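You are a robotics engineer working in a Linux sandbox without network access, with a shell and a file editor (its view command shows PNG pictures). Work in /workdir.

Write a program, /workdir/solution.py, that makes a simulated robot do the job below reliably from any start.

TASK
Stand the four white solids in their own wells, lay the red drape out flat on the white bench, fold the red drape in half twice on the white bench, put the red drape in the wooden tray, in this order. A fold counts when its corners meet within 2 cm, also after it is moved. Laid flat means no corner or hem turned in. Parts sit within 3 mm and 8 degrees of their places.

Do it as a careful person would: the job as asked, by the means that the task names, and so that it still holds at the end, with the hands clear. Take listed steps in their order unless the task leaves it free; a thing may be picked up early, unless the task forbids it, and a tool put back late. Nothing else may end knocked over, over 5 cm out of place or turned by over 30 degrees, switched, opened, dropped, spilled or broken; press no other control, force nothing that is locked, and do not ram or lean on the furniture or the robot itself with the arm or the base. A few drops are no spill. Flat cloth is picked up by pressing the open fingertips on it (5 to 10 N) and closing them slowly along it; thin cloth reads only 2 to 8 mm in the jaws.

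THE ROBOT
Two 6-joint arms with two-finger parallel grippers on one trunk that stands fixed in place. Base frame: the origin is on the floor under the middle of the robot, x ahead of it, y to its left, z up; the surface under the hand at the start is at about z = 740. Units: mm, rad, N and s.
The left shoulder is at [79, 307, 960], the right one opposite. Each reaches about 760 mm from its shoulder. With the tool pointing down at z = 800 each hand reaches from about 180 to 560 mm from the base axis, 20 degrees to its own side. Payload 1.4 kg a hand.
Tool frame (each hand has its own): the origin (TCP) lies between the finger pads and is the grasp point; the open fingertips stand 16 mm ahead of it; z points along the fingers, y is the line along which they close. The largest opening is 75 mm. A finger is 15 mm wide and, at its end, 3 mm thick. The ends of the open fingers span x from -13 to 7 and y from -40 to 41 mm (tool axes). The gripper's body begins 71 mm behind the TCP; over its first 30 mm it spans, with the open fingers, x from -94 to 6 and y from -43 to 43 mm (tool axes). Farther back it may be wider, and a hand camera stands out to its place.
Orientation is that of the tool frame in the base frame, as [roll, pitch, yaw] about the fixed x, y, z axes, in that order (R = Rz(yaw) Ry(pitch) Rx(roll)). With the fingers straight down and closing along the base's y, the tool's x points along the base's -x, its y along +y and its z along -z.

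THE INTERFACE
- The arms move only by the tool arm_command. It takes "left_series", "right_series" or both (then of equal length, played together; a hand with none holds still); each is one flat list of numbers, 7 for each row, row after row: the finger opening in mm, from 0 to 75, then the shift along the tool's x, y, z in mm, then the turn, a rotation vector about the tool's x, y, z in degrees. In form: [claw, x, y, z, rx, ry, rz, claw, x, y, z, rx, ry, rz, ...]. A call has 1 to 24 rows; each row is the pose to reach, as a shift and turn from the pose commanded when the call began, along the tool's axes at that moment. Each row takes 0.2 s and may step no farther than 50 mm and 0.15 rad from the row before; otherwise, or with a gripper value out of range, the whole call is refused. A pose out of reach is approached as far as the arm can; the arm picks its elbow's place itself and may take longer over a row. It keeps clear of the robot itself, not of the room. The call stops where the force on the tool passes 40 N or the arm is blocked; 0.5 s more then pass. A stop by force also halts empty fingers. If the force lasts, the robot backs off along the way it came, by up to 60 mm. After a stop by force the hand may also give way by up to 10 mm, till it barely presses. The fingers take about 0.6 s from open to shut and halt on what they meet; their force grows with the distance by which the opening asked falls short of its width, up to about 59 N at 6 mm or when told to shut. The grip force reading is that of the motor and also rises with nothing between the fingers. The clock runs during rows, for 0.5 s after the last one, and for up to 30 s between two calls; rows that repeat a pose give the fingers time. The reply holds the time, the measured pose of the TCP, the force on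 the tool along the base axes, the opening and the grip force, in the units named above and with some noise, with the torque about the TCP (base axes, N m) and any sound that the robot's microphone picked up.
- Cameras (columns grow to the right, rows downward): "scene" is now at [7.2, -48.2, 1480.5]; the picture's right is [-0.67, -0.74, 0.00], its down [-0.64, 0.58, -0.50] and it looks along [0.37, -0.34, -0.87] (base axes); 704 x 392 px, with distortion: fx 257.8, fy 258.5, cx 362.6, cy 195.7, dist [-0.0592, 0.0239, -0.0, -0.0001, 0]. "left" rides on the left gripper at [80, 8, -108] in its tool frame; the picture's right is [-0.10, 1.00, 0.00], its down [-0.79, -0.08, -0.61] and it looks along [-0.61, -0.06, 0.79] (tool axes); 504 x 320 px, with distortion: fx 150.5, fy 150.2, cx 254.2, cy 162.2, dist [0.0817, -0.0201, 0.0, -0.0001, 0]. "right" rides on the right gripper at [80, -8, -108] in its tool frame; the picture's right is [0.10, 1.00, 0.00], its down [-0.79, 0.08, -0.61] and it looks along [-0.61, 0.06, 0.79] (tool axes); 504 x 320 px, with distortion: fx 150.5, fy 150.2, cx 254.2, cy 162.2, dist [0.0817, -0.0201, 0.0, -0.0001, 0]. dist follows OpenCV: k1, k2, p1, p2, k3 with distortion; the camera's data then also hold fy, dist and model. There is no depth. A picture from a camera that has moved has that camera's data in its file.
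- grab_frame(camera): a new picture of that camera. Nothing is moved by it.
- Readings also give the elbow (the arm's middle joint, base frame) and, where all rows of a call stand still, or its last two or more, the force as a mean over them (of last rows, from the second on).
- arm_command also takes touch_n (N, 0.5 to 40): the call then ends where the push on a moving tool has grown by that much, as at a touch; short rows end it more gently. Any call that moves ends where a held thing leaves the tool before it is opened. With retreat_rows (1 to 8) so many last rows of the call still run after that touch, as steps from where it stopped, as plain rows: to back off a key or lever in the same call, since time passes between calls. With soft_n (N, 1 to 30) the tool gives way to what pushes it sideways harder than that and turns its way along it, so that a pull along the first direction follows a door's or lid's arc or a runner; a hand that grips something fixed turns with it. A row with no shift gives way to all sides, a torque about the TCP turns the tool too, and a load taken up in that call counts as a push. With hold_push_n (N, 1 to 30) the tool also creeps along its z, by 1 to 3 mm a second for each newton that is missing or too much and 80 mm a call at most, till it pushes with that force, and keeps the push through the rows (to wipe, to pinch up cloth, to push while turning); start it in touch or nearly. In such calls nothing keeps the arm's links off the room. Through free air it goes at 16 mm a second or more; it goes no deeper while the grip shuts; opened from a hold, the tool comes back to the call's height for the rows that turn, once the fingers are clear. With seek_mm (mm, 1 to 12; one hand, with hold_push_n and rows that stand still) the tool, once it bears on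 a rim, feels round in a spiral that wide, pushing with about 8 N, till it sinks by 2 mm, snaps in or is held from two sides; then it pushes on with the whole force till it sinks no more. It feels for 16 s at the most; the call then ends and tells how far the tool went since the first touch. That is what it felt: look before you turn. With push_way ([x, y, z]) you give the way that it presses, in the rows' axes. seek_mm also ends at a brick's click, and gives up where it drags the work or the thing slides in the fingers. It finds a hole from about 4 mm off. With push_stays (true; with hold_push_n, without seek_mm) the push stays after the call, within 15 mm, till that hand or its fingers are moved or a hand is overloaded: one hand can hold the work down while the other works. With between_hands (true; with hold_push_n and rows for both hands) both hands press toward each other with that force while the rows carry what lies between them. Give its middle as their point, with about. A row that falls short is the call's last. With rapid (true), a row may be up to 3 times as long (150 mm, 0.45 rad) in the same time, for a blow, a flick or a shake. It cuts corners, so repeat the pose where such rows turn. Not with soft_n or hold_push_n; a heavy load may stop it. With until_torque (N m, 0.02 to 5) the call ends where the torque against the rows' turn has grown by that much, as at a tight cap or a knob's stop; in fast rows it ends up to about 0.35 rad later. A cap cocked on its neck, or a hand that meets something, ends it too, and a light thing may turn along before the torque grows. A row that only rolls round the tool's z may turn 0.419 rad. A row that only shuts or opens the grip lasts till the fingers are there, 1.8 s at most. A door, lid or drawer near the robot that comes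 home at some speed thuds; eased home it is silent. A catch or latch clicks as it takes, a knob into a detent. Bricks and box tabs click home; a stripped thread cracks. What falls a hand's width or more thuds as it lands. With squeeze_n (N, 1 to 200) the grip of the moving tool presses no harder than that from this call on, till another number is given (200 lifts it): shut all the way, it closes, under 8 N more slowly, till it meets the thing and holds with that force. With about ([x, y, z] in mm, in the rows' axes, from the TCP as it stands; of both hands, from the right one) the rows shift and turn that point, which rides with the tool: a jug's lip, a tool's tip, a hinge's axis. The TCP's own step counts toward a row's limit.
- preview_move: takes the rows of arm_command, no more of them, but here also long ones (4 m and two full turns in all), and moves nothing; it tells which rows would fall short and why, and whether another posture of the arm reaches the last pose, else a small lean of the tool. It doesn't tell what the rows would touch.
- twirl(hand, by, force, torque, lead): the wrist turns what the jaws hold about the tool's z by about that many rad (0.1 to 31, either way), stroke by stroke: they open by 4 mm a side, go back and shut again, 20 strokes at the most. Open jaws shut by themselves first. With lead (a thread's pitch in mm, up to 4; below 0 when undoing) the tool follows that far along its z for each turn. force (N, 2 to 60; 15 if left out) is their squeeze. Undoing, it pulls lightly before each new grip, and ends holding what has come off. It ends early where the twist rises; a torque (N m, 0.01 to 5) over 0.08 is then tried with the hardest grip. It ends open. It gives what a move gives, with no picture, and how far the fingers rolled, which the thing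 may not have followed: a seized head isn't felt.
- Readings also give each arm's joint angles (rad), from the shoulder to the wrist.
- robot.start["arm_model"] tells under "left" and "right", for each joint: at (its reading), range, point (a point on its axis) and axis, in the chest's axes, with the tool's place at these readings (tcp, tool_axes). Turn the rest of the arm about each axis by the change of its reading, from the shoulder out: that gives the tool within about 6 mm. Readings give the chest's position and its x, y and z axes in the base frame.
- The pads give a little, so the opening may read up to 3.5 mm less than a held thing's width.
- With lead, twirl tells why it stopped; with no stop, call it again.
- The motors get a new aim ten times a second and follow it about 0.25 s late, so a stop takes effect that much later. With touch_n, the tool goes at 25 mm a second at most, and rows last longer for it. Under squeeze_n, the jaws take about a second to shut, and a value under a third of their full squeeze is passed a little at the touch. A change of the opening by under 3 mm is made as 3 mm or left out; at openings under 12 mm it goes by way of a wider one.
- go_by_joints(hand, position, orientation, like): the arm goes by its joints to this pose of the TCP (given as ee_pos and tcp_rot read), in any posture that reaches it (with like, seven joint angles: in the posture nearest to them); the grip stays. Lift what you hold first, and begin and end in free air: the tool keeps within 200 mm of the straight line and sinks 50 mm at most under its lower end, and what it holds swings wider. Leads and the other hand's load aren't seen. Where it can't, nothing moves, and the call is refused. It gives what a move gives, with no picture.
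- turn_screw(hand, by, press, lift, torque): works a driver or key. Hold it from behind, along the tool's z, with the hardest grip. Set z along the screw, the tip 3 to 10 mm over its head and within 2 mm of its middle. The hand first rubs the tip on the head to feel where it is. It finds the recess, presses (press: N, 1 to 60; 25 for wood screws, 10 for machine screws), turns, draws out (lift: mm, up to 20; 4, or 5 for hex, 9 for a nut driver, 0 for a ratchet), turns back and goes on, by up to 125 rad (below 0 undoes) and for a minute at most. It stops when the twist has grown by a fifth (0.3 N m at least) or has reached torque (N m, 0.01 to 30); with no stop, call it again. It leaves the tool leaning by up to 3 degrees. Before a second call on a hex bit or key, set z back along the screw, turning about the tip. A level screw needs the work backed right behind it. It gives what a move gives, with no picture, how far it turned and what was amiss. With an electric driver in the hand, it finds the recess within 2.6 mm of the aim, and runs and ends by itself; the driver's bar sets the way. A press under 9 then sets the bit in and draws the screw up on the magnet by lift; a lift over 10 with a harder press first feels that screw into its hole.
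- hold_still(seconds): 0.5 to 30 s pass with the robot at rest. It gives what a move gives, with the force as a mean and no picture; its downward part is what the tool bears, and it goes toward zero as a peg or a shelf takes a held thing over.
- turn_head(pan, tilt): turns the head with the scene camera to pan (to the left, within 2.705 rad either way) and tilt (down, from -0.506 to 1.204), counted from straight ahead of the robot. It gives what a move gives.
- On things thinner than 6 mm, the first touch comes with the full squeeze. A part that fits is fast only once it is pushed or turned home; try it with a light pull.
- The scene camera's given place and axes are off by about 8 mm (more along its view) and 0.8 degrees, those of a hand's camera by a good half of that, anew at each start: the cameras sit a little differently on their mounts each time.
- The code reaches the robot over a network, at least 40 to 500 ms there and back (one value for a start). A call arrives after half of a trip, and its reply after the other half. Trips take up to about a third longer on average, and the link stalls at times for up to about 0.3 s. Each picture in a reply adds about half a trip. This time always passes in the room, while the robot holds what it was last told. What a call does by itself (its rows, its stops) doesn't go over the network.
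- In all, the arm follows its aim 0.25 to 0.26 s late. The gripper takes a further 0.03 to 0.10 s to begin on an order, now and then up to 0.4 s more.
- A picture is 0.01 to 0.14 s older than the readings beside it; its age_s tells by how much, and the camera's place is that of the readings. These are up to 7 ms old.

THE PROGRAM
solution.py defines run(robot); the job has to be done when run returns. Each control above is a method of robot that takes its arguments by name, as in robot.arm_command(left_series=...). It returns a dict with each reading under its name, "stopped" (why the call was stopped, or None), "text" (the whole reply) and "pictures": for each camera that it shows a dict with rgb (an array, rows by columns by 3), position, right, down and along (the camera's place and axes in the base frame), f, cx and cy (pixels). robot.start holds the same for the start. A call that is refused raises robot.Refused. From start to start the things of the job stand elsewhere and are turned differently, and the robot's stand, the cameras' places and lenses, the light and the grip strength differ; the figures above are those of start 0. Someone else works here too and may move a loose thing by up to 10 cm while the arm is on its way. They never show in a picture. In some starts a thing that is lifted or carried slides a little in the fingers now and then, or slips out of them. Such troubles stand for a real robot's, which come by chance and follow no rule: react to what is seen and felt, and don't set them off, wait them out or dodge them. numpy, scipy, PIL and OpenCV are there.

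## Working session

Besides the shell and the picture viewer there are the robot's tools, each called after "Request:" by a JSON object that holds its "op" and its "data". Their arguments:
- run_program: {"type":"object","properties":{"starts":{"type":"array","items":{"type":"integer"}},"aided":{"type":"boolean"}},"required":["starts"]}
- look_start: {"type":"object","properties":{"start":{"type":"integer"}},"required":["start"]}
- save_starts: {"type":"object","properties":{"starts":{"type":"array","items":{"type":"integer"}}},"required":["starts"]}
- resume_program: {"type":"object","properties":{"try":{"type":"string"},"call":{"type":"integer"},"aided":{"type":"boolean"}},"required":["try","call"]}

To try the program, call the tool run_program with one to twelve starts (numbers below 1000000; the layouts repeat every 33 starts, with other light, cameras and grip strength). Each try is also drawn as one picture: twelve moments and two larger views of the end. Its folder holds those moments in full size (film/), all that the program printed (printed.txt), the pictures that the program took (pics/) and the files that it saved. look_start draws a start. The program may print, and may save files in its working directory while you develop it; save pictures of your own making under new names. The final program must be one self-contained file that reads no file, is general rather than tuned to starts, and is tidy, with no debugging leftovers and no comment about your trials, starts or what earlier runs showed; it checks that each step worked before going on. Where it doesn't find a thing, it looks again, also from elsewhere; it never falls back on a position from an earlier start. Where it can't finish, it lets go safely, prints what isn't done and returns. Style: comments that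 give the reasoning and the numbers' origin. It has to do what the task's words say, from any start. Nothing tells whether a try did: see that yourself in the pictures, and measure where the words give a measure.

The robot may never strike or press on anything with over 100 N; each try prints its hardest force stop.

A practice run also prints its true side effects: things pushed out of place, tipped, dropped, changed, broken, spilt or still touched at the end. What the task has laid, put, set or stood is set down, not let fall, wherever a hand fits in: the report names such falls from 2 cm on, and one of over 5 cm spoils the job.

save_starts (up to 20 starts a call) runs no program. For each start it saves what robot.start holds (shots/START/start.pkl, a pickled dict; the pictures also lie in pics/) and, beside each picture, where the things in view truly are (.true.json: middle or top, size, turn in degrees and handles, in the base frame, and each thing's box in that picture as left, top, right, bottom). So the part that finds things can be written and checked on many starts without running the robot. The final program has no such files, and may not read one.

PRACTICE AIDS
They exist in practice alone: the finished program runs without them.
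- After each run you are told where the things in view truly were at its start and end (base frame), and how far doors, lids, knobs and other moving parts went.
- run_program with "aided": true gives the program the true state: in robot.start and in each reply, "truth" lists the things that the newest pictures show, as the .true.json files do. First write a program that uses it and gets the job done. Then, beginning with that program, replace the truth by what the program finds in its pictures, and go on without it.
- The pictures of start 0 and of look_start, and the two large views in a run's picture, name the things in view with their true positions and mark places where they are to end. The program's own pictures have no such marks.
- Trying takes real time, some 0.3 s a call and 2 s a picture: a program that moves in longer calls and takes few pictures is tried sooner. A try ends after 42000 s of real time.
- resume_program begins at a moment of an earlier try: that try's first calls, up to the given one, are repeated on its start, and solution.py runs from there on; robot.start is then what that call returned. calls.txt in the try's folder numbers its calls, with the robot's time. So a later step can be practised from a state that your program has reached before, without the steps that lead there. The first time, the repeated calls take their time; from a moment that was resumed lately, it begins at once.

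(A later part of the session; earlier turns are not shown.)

```bash
cd /workdir; wc -l src/*; cat src/90_job.py; cat src/88_stow.py
```

```text
    78 src/00_head.py
   124 src/10_kin.py
   309 src/20_motion.py
   150 src/30_view.py
   189 src/35_body.py
   117 src/40_calib.py
   164 src/45_find_solids.py
   289 src/50_cell.py
   314 src/60_solids.py
    94 src/65_room.py
   133 src/70_see_drape.py
   527 src/75_hands.py
   276 src/80_spread.py
   184 src/85_fold.py
   106 src/88_stow.py
    88 src/90_job.py
   111 src/x_dev.py
     9 src/x_drape.py
     8 src/x_full.py
    21 src/x_job.py
    11 src/x_run.py
  3302 total
# -------------------------------------------------------------------- the job

STEPS = ["stand the solids in their wells", "lay the drape out flat", "fold the drape twice",
         "put the drape in the tray"]
ATTEMPTS = 5


class Job:
    """The steps in their order, each begun again when it goes wrong."""

    def __init__(self, robot):
        self.cell = Cell(robot)
        self.hands = Hands(self.cell)
        self.seating, self.spreading = Seating(self.cell), Spreading(self.hands)
        self.done = 0  # how many of the steps

    def persist(self, step):
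        """Run a step, and again as long as it fails before it has disturbed the drape."""
        for _ in range(3):
            try:
                return step()
            except Moved as trouble:
                print(f"Looking again: {trouble}.")
                self.hands.give_up(self.spreading.site)
        raise Failed("the drape could not be gripped")

    def drape(self):
        for _ in range(ATTEMPTS):
            self.done = 1
            self.spreading.run()
            try:
                self.done, folding = 2, Folding(self.hands, self.spreading.site)
                sides("flat")  # dev
                self.persist(folding.first)
                stowing = Stowing(self.hands, self.persist(folding.second))
                self.done = 3
                self.persist(stowing.run)
                self.done = 4
                sides("end"); again(self)  # dev
                return
            except Failed as trouble:
                print(f"Laying the drape out again: {trouble}.")
                self.hands.give_up(self.spreading.site)
                self.spreading.folded, self.spreading.by_hem = True, 0
        raise Failed("the drape did not come out right in any attempt")

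    def work(self):
        self.cell.survey()
        self.seating.run()
        print("SEATED call", SPY[0].calls, "real %.0f" % (time.time() - T0)); keep(self.cell)  # dev
        self.drape()

    def free_hands(self):
        """After a step has been given up: let go of what is still held, and stand clear."""
        if any(arm.claw == 0 for arm in self.cell.arms):
            self.hands.give_up(self.spreading.site)
        self.cell.park(self.cell.arms)

    def put_back(self, thing):
        """Slide the tray or the holder back to where it stood, or up to 25 mm short of it if that is easier."""
        cell, home = self.cell, self.cell.homes.get(thing and thing.name)
        if not home:
            return
        cell.glance()
        for short in 25, 10, 0:
            print("   from home", thing.name, (thing.p - home.p)[:2], round(np.degrees(wrap(thing.yaw - home.yaw))))  # dev
            if norm(thing.p - home.p) < 36 and abs(wrap(thing.yaw - home.yaw)) < 0.35:
                break
            goals = [home] + [home.at(home.p + short * level(way)) for way in np.arange(8) * np.pi / 4]
            cell.shift(thing, max(goals, key=lambda goal: min(cell.shift_plan(thing, goal)[0], 0.4)
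                                  - 0.05 * (goal is not home) + can_slide(cell, thing, goal)))
            if thing is cell.holder and self.done:
                self.seating.finish()

    def run(self):
        cell = self.cell
        for part in (self.work, self.free_hands, lambda: self.put_back(cell.tray),
                     lambda: self.put_back(cell.holder), self.free_hands):
            try:
                part()
            except (Failed, cell.robot.Refused) as trouble:
                print(f"Giving this up: {trouble}.")
                print(traceback.format_exc())  # dev
        print("Not done: " + "; ".join(STEPS[self.done:]) + "." if self.done < len(STEPS) else "All steps are done.")


def run(robot):
    Job(robot).run()
# --------------------------------------------------------- stowing the drape

BERTH = TRAY.across / 2 + 60 + HALF / 2  # from the tray's middle to the packet's; the slanted fingers need the 60 mm
TRAY_FLOOR = 5.0
OVER_RIM = 48.0  # the tray's rim is 28 mm high
DRAWN_TO = -66.0  # where the fingertips end on the tray's axis, when the packet is in its middle
SCOOPED = 30.0  # how far the lower fingers slide, from 17 mm before the packet's outline


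def lip_grips(hands, ends, kind=Scoop, tray=None):
    """Grips on the two pleats by which the last fold was made, given the fold's ends; they still stand up as lips."""
    return hands.pair(*zip(middle_pleats(*ends, (Pleat.margin, MARGIN), kind)), tray=tray)


class Stowing:
    """The last step: both hands draw the packet by its last fold over the tray's rim.

    Hung up, it would fall apart, and drawn by one hand, its top layer creeps. The hands only work
    side by side toward the robot, so the packet is slid away and the tray is shifted in front of it.
    """

    def __init__(self, hands, yaw):
        self.cell, self.hands, self.yaw = hands.cell, hands, yaw

    def quad(self, yaw):
        quad = Quad(Outline(self.cell.glance()), yaw)
        self.yaw = heading(quad.middles[3] - quad.middles[1])
        return quad

    def faced(self, tray, yaw):
        """The tray's frame on the bench, with the axis that is nearest to yaw as its x."""
        return tray.at(at_height(tray.p, BENCH_Z), rz(yaw + wrap(tray.yaw - yaw, np.pi / 2)))

    def is_workable(self, frame, tray):
        """Whether both hands get at the packet before a tray that stands so, and at the tray's near side."""
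        stations = (BERTH - HALF / 2 + 12, 20, Scoop), (BERTH - HALF / 2 - 4, -20, Scoop), (DRAWN_TO + 10, 0, MiddlePleat)
        return all(lip_grips(self.hands, frame.place(np.array([[x, y + HALF / 2, 0], [x, y - HALF / 2, 0]])), kind, tray)
                   for x, y, kind in stations)

    def plan(self, start):
        """Where the tray and the holder are to stand, and where the packet is to lie."""
        cell, plans = self.cell, []
        for x, y, yaw in itertools.product(range(315, 391, 15), range(-400, 101, 25), np.radians(range(-20, 31, 5))):
            turn = wrap(yaw - cell.tray.yaw, np.pi / 2)
            tray = cell.tray.at([x, y, cell.tray.p[2]], rz(turn) @ cell.tray.R)
            packet = PACKET.at(at_height(tray.p + BERTH * level(yaw), BENCH_Z), rz(yaw))
            reach = norm((near_hem(packet) - [arm.shoulder for arm in cell.arms])[:, :2]).max()
            cost = ((norm(tray.p - cell.tray.p) + norm(packet.p - start.p)) / 150 + abs(turn) / 0.5
                    + crowding(cell, packet, tray) + 3 * pinched(x - 310, 25) + 3 * pinched(LAY_REACH - reach, 70))
            plans += [(cost, tray, packet)] * bool(cost < np.inf)
        for _, tray, packet in sorted(plans, key=first):
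            way = [packet.at(packet.p + t * (start.p - packet.p), rz(packet.yaw + t * (start.yaw - packet.yaw)))
                   for t in (0.0, 0.25, 0.5, 0.75)]
            cell.heap = cell.heap.at(at_height(packet.p, cell.heap.p[2]), packet.R)  # by the time the tray moves
            if (all(room_round(thing, way) > 10 for thing in (cell.tray, cell.board))
                    and cell.edge_gap(packet.place(packet.corners)).min() > 10 and can_slide(cell, cell.tray, tray)
                    and self.is_workable(self.faced(tray, packet.yaw), tray) and cell.shift_plan(cell.tray, tray)[0] > 0):
                holder = nearest_place(cell, cell.holder, 120,
                                       lambda goal: room_round(goal, way) > ROOM / (1 + 2 * (goal is cell.holder)))
                if holder:
                    print("   berth", tray.p[:2], packet.p[:2], round(np.degrees(packet.yaw)), (holder.p - cell.holder.p)[:2])  # dev
                    return tray, holder, packet
        raise Failed("there is no room to draw the drape into the tray")

    def line_up(self, quad):
        cell, (tray, holder, packet) = self.cell, self.plan(PACKET.at(quad.p, rz(self.yaw)))
        cell.shift(cell.holder, holder)
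        if norm(packet.p - quad.p) > 15 or abs(packet.yaw - self.yaw) > 0.1:
            self.hands.slide(quad.outline, quad.p, packet.p, packet.yaw - self.yaw)
            quad = self.quad(packet.yaw)
        if norm(packet.p - quad.p) < 30 and abs(packet.yaw - self.yaw) < 0.2:
            cell.shift(cell.tray, tray.at(tray.p + (quad.p - packet.p) * [1, 1, 0]))

    def pull(self, quad, frame):
        cell, hands = self.cell, self.hands
        grips = lip_grips(hands, quad.corners[1:3])
        if not grips:
            raise Failed("the folded drape is out of reach")
        hands.approach(grips, quad.outline)
        trace(cell, "over", frame, False)  # dev
        hands.scoop(grips, SCOOPED)
        trace(cell, "clasped", frame, cell.right)  # dev
        span, axis = norm(grips[0].pinch.p - grips[1].pinch.p), frame.R[:, 0]
        hands.carry({grip.arm: [grip.pinch.p + 5 * axis + 20 * UP, grip.pinch.p - 8 * axis + 38 * UP] for grip in grips}, step=10, rest=0)
        trace(cell, "lifted", frame, False)  # dev
        hands.carry(hands.abreast(frame, span, (140, OVER_RIM), (DRAWN_TO + 40, OVER_RIM - 6), (DRAWN_TO, TRAY_FLOOR + 20)),
                    rz(frame.yaw - self.yaw), step=14)
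        trace(cell, "drawn", frame, False)  # dev
        self.yaw = frame.yaw
        hands.release(-axis, 26, [-14 * axis + 18 * UP])

    def run(self):
        cell = self.cell
        for _ in range(8):
            quad = self.quad(self.yaw)
            frame = self.faced(cell.tray, self.yaw)
            beyond = abs((quad.outline.points - frame.p) @ frame.R)[:, :2].max()
            ahead, aside, _ = (quad.p - frame.p) @ frame.R
            show(quad.outline.view, [cell.tray], "stow"); trace(cell, "stow", frame, False); print("   beyond %.0f ahead %.0f aside %.0f turn %.2f" % (beyond, ahead - BERTH, aside, self.yaw - frame.yaw)); keep(cell, site=(SHEET.p, SHEET.R), yaw=self.yaw)  # dev
            if beyond < 138:
                return check_fold(quad, HALF, 18.0)
            if -15 < ahead - BERTH < 25 and abs(aside) < 25 and abs(self.yaw - frame.yaw) < 0.2:
                self.pull(quad, frame)
            else:
                self.line_up(quad)
        raise Failed("the drape would not lie within the tray")
```

```bash
cd /workdir; cat src/80_spread.py
```

```text
# ------------------------------------------------------- spreading the drape

LAYS = 26     # in all; most heaps lie flat after two to five
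BLUNT = 11.0  # blur alone rounds a corner off by up to so much
CORNER = 0.3  # from this cornerness on, a tip is taken for one of the drape's own corners
HANG = DRAPE - 28          # how much of the drape hangs from a pinched edge
PLEATED_HANG = DRAPE - 48  # and from a pleated hem
DEEP = 120.0  # so much cloth beyond a grip weighs enough to open its crease in the next lay
DRAWN_BY = 25.0  # how far inside its hems the drape is pressed when it is slid


def near_hem(sheet):
    """The left and the right end of the side of a prism that faces the robot."""
    return sheet.place(sheet.corners[1:3])


def is_spread(quad):
    """Whether all four hems lie out, whatever the corners look like."""
    return quad.outline.area > 0.82 * DRAPE ** 2 and abs(quad.lengths - DRAPE).max() < 50 and quad.waves.max() < 35


def is_unrolled(quad):
    """Whether no hem is turned in; that would take two or three of the cloth's 17 mm kinks off a side."""
    return is_spread(quad) and (DRAPE - quad.lengths).max() < 24


def flaw(quad):
    """How far the drape is from flat; above 1, a ridge or a corner would spoil the folds.

    Slack along the sides hides where their middle is. The other two hems can be pulled taut.
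    """
    slack, diagonals = DRAPE - quad.lengths, norm(quad.corners[:2] - quad.corners[2:])
    return max(*slack / [16, 30, 16, 30], np.ptp(diagonals) / 30, quad.blunt.max() / BLUNT, quad.waves.max() / 12)


class Edge:
    """A stretch of the outline, anticlockwise from one tip to another."""

    def __init__(self, outline, a, b):
        self.tips, self.span, way = (a, b), norm(b.p - a.p), unit(b.p - a.p)
        self.across = np.cross(UP, way)
        points = outline.run(a.index, (b.index - a.index) % len(outline.points) * OUTLINE_STEP)
        self.share = len(points) / len(outline.points)
        self.bulge, self.hollow = ((a.p - points) @ self.across).max(), ((points - a.p) @ self.across).max()

    @property
    def likeness(self):
        """How much it looks like a whole hem, from 0 to about 1."""
        straight = 1 / (1 + (self.bulge / 20) ** 2 + (self.hollow / 40) ** 2)
        return np.prod([tip.cornerness + 0.2 for tip in self.tips]) * straight * (1 - abs(1 - self.span / DRAPE)) ** 2

    @property
    def is_hem(self):
        """A hem that is rolled in is shorter than this, and a fold between two corners bulges."""
        return (-45 < self.span - DRAPE < 13 and self.bulge < 22 and self.hollow < 15
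                and max(tip.cornerness for tip in self.tips) > CORNER)


class Spreading:
    """The second step: from a heap to a flat square.

    Two tips of the outline are lifted, pulled apart and drawn over the bench, till a whole
    hem trails out. Then the drape is lifted by that hem and laid again.
    """

    def __init__(self, hands):
        self.cell, self.hands, self.site = hands.cell, hands, None
        self.lays = 0        # how many have been begun
        self.by_hem = 0      # how often on end it has been laid by a hem
        self.last_held = []  # where the hands let go
        self.missed = []     # where they have got no hold since then
        self.folded = False  # whether folds that went wrong are to be undone

    def look(self):
        view, site = self.cell.glance(), self.site
        self.site = clear_site(self.cell, site)
        quad = Quad(Outline(view if self.site is site else self.cell.glance()), self.site.yaw)
        drape("spread"); keep(self.cell, site=(self.site.p, self.site.R), by_hem=self.by_hem); show(quad.outline.view, [], "spread", [quad.outline.points])  # dev
        if is_spread(quad): print("   flaw %.2f" % flaw(quad), norm(quad.corners[:2] - quad.corners[2:])); sides("spread")  # dev
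        return quad

    def run(self):
        tolerance = 1.0
        while True:
            try:
                quad = self.look()
                if is_unrolled(quad):
                    for side, ends in (3, [0, 3]), (1, [1, 2]):
                        self.hands.smooth(*quad.corners[ends], -quad.out[side])
                    quad = self.look()
                    if is_spread(quad) and flaw(quad) < tolerance:
                        return
                    # The head's camera may see it a little small, however well it lies.
                    tolerance = min(1.4, tolerance + 0.1)
                self.folded &= quad.outline.area < 0.54 * DRAPE ** 2 and np.median(quad.waves) < 12
                self.lay_anew(quad)
            except Failed as trouble:
                print(f"Taking the drape anew: {trouble}.")
                self.hands.give_up(self.site)
            self.lays += 1
            if self.lays >= LAYS:
                raise Failed("the drape would not lie flat")

    def lay_anew(self, quad):
        grips, turn, by_hem = self.choose(quad)
        self.missed += [grip.pinch.inner for grip in grips]
        if type(grips[0].pinch) is Dab:
            self.hands.draw(quad.outline, np.array([grip.pinch.p for grip in grips]),
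                            self.landing().mean(0) + DRAWN_BY * self.site.R[:, 0], turn)
            return
        self.take(grips, quad.outline)
        self.by_hem = by_hem * (self.by_hem + 1)
        if by_hem:
            self.lay_by_hem()
        elif len(grips) == 2:
            self.lay(turn)
        else:
            self.trail(*grips)
        self.missed = []
        self.last_held = [at_height(fingertips(grip.arm.goal), BENCH_Z) for grip in grips] * (len(grips) == 2)

    def landing(self):
        """Where the ends of a hem are set down: on the site's near side, or as little beyond as both hands need."""
        places = (near_hem(self.site) + shift * self.site.R[:, 0] for shift in range(0, 61, 10))
        return next((ends for ends in places if self.hands.pair(*self.hands.toes(ends))), near_hem(self.site))

    def promise(self, tip):
        """A factor that makes a tip the less worth trying, the more often it has been tried in vain."""
        return 0.3 ** sum(norm(tip.p - p) < 60 for p in self.missed)

    def edges(self, outline):
        """Edges with their merits, the one that is likeliest to be a hem first."""
        edges = []
        for a, b in itertools.permutations(outline.tips(), 2):
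            edge = Edge(outline, a, b)
            merit = edge.likeness * self.promise(a) * self.promise(b) * self.cell.chance.uniform(0.7, 1)
            # The same grips would only give the same shape again.
            if self.last_held and cdist([a.p, b.p], self.last_held).min(1).max() < 70:
                merit *= 0.1 + 0.5 * a.cornerness * b.cornerness
            edges += [(merit, edge)] * bool(edge.span > 170 and edge.share < 0.55)
        return sorted(edges, key=first, reverse=True)

    def turn(self, left, right):
        """The turn that lines two places up with the site."""
        return wrap(self.site.yaw + np.pi / 2 - heading(left - right))

    def tip_grips(self, left, right, across):
        return self.hands.pair(*((corner_pleats if CORNER < tip.cornerness or self.folded else tip_pinches)(
            tip.p, tip.hems, across) for tip in (left, right)))

    def heap_grips(self, outline):
        """Grips on a heap's front; a gathered square keeps its hems round the outside, so that is about one hem."""
        back, leftward = self.cell.bench.R.T[:2]
        left = outline.end(leftward - back)
        for forward in 0.35, 0.8, 1.6:
            right = outline.end(-leftward - forward * back)
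            pinches = [pinch for pinch in tip_pinches(right.p, (back, leftward), 2 * back) if outline.lack(pinch.inner) < -10]
            if pinches:
                yield self.hands.pair(corner_pleats(left.p, left.hems, back, 12.0), pinches), self.turn(left.p, right.p), False

    def choose(self, quad):
        """The grips for the next lay, the turn that lines them up with the site, and whether they hold a hem."""
        for grips, turn, by_hem in self.choices(quad):
            if grips and abs(turn) < 1.9:
                return grips, turn, by_hem
        raise Failed("no part of the drape is within reach")

    def hem_choices(self, ends, tips):
        """Grips on a hem, or if that lies too far off, those by which it is first slid nearer."""
        hands, ways, landing, turn = self.hands, hem_ways(*ends), self.landing(), self.turn(*ends)
        yield hands.hem_pair([diagonal_pleat(*end) for end in zip(tips, ways)], landing), turn, True
        if abs(turn) < 0.7 and norm(ends - landing).max() > 40:
            yield hands.pair(*(dabs(tip + DRAWN_BY * sum(hems), hems[0]) for tip, hems in zip(tips, ways))), turn, False

    def choices(self, quad):
        hands, outline, edges = self.hands, quad.outline, self.edges(quad.outline)[:12]
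        if outline.area < 0.38 * DRAPE ** 2 and len(self.missed) < 4 and not self.last_held:
            yield from self.heap_grips(outline)
        if is_spread(quad) and len(self.missed) < 6:
            near = quad.corners[1:3]
            # A lay by the hem takes out slack and brushes out the far hem, but leaves the held one rolled in.
            if self.by_hem < 1 + is_unrolled(quad) and quad.blunt[slice(4) if self.by_hem else slice(1, 3)].max() < BLUNT:
                yield from self.hem_choices(near, near + np.maximum(quad.blunt[1:3, None], 0) * unit(quad.p - near))
            # So the drape is turned over, which brings the far hem near and brushes it on its other face.
            yield hands.pair(*zip(middle_pleats(*near + DEEP * unit(quad.corners[[0, 3]] - near)))), self.turn(*near), False
        if not self.by_hem and not self.folded:
            for tips in (edge.tips for _, edge in edges if edge.is_hem and self.promise(edge.tips[0]) > 0.05):
                yield from self.hem_choices(*[np.array([tip.p for tip in tips])] * 2)
        best = 0.0, None, 0.0
        for merit, edge in edges:
            for left, right in itertools.permutations(edge.tips):
                turn = self.turn(left.p, right.p)
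                grips = merit > best[0] and abs(turn) < 1.9 and self.tip_grips(left, right, edge.across)
                if grips:
                    # Fingers that close along the lifted edge curl the hems beside it.
                    share = np.prod([0.3 + 0.7 * (grip.pinch.way @ edge.across) ** 4 for grip in grips])
                    print("  pair %.3f %.2f" % (merit, share), [(t.p[:2].round().tolist(), round(float(t.cornerness), 2), is_corner(t.p)) for t in (left, right)])  # dev
                    best = max(best, (merit * share * (1 - 0.15 * turn ** 2), grips, turn), key=first)
        yield *best[1:], False
        for tip in sorted(outline.tips(), reverse=True,
                          key=lambda tip: self.promise(tip) * (tip.cornerness + self.cell.chance.uniform(0, 0.5))):
            yield hands.grips(self.cell.nearest_arm(tip.p), tip_pinches(tip.p, tip.hems, np.zeros(3)))[:1], 0.0, False

    def take(self, grips, outline):
        """Pinch; a hand that gets nothing tries again farther in, as a raised tip looks farther out than it is."""
        hands = self.hands
        hands.approach(grips, outline)
        force = LIGHT if self.folded else FIRM
        hands.pinch(grips, force)
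        for grip in grips:
            if grip.arm.width < EMPTY:
                deeper = type(grip.pinch)(grip.pinch.inner + 15 * grip.pinch.way, grip.pinch.way)
                hands.pinch([Grip(grip.arm, deeper, grip.yaw, grip.lean)], force + 2)
                if grip.arm.width < EMPTY:
                    raise Moved("the fingers got no cloth")

    def hang(self):
        """How far the drape hangs down from the fingers, as the head sees it."""
        view, drops = self.cell.look(), np.arange(0, HANG + 10, 8)
        left, right = (fingertips(arm.pose) for arm in self.cell.arms)
        spots = left + np.outer(np.linspace(-0.2, 1.2, 21), right - left) - drops[:, None, None] * UP
        show(view, [], "hang", [spots.reshape(-1, 3)[::3]], 1)  # dev
        return drops[sample(np.uint8(view.red), view.project(spots)).any(1)].max(initial=210)

    def lay(self, turn):
        """Lift the drape clear, pull it taut and draw it away over the bench, so that its free corners come to lie near."""
        hands, site = self.hands, self.site
        hands.raise_both(120, rest=0)
        hands.carry(hands.abreast(site, hands.span, (-40, HANG + 45)), rz(turn), step=35)
        span = hands.stretch(560)
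        # The head misjudges the hang by up to 45 mm, and a hem that touches the bench on the way in is tucked under on the way out.
        top = min(self.hang() + 45, HANG + 10)
        hands.carry(hands.abreast(site, span, (-170, top + 25), (-190, top)), rest=4)
        print("   hangs", top); trace(self.cell, "hangs", site, False)  # dev
        # The way begins shallow and is longer than the drape, so that the bench brushes the hem out.
        span = min(span, DRAPE)
        end = self.farthest(span, 40, np.arange(min(top - 90, 250), 120, -20))
        hands.carry(hands.abreast(site, span, (-30, top - 85), (end - 15, 45), (end, 25)), step=28)
        hands.release(site.R[:, 0])

    def lay_by_hem(self):
        """The same toward the robot, so that it lands with the same face up and the pleats can be opened again."""
        hands, site = self.hands, self.site
        grips = hands.landing(self.landing())
        # The cloth hangs flat from fingers that close square to it and point along its diagonals.
        hanging = {grip.arm: tilted(side * site.R[:, 1], 45) @ rz(side * np.pi / 4) @ grip.R
                   for grip, side in zip(grips, (1, -1))}
        hands.raise_both(120, rest=0)
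        hands.carry(hands.abreast(site, hands.span, (40, PLEATED_HANG + 45)), hands.turns_to(hanging), step=35)
        span = hands.stretch(520)
        # The longer the way back, the tauter the drape lands.
        x = self.farthest(span, PLEATED_HANG + 22, np.arange(310, 200, -20))
        hands.carry(hands.abreast(site, span, (x, PLEATED_HANG + 22), (x, PLEATED_HANG)), rest=4)
        trace(self.cell, "hang", site, False)  # dev
        hands.set_down(grips, span)

    def farthest(self, span, height, stations):
        """The first of some stations on the site's axis over which the drape can be held, else the last."""
        cell, site = self.cell, self.site
        for x in stations[:-1]:
            sheet = site.at(site.place((x - HALF) * level(0)))
            corners = sheet.place(sheet.corners)
            # A hem hangs some 15 mm narrower on either side than it lies.
            room = min(cell.edge_gap(corners).min() + 25, cell.wall_gap(corners, 0) + 5, room_round(sheet, [cell.holder]) + 5)
            if (x < HALF or room > 0) and self.hands.can_hold(self.hands.abreast(site, span, (x, height))):
                print("   farthest", x, "of", stations[0])  # dev
                return x
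        print("   farthest", stations[-1], "of", stations[0])  # dev
        return stations[-1]

    def trail(self, grip):
        """With one hand, string the drape out across the site, where both hands get at it."""
        side = -SIDE[grip.arm.hand]
        way = self.site.place(np.array([[0, -60 * side, HANG], [0, 170 * side, 20]]))
        self.hands.carry({grip.arm: [fingertips(grip.arm.goal) + 200 * UP, *way]}, step=20)
        self.hands.release(side * self.site.R[:, 1])
```

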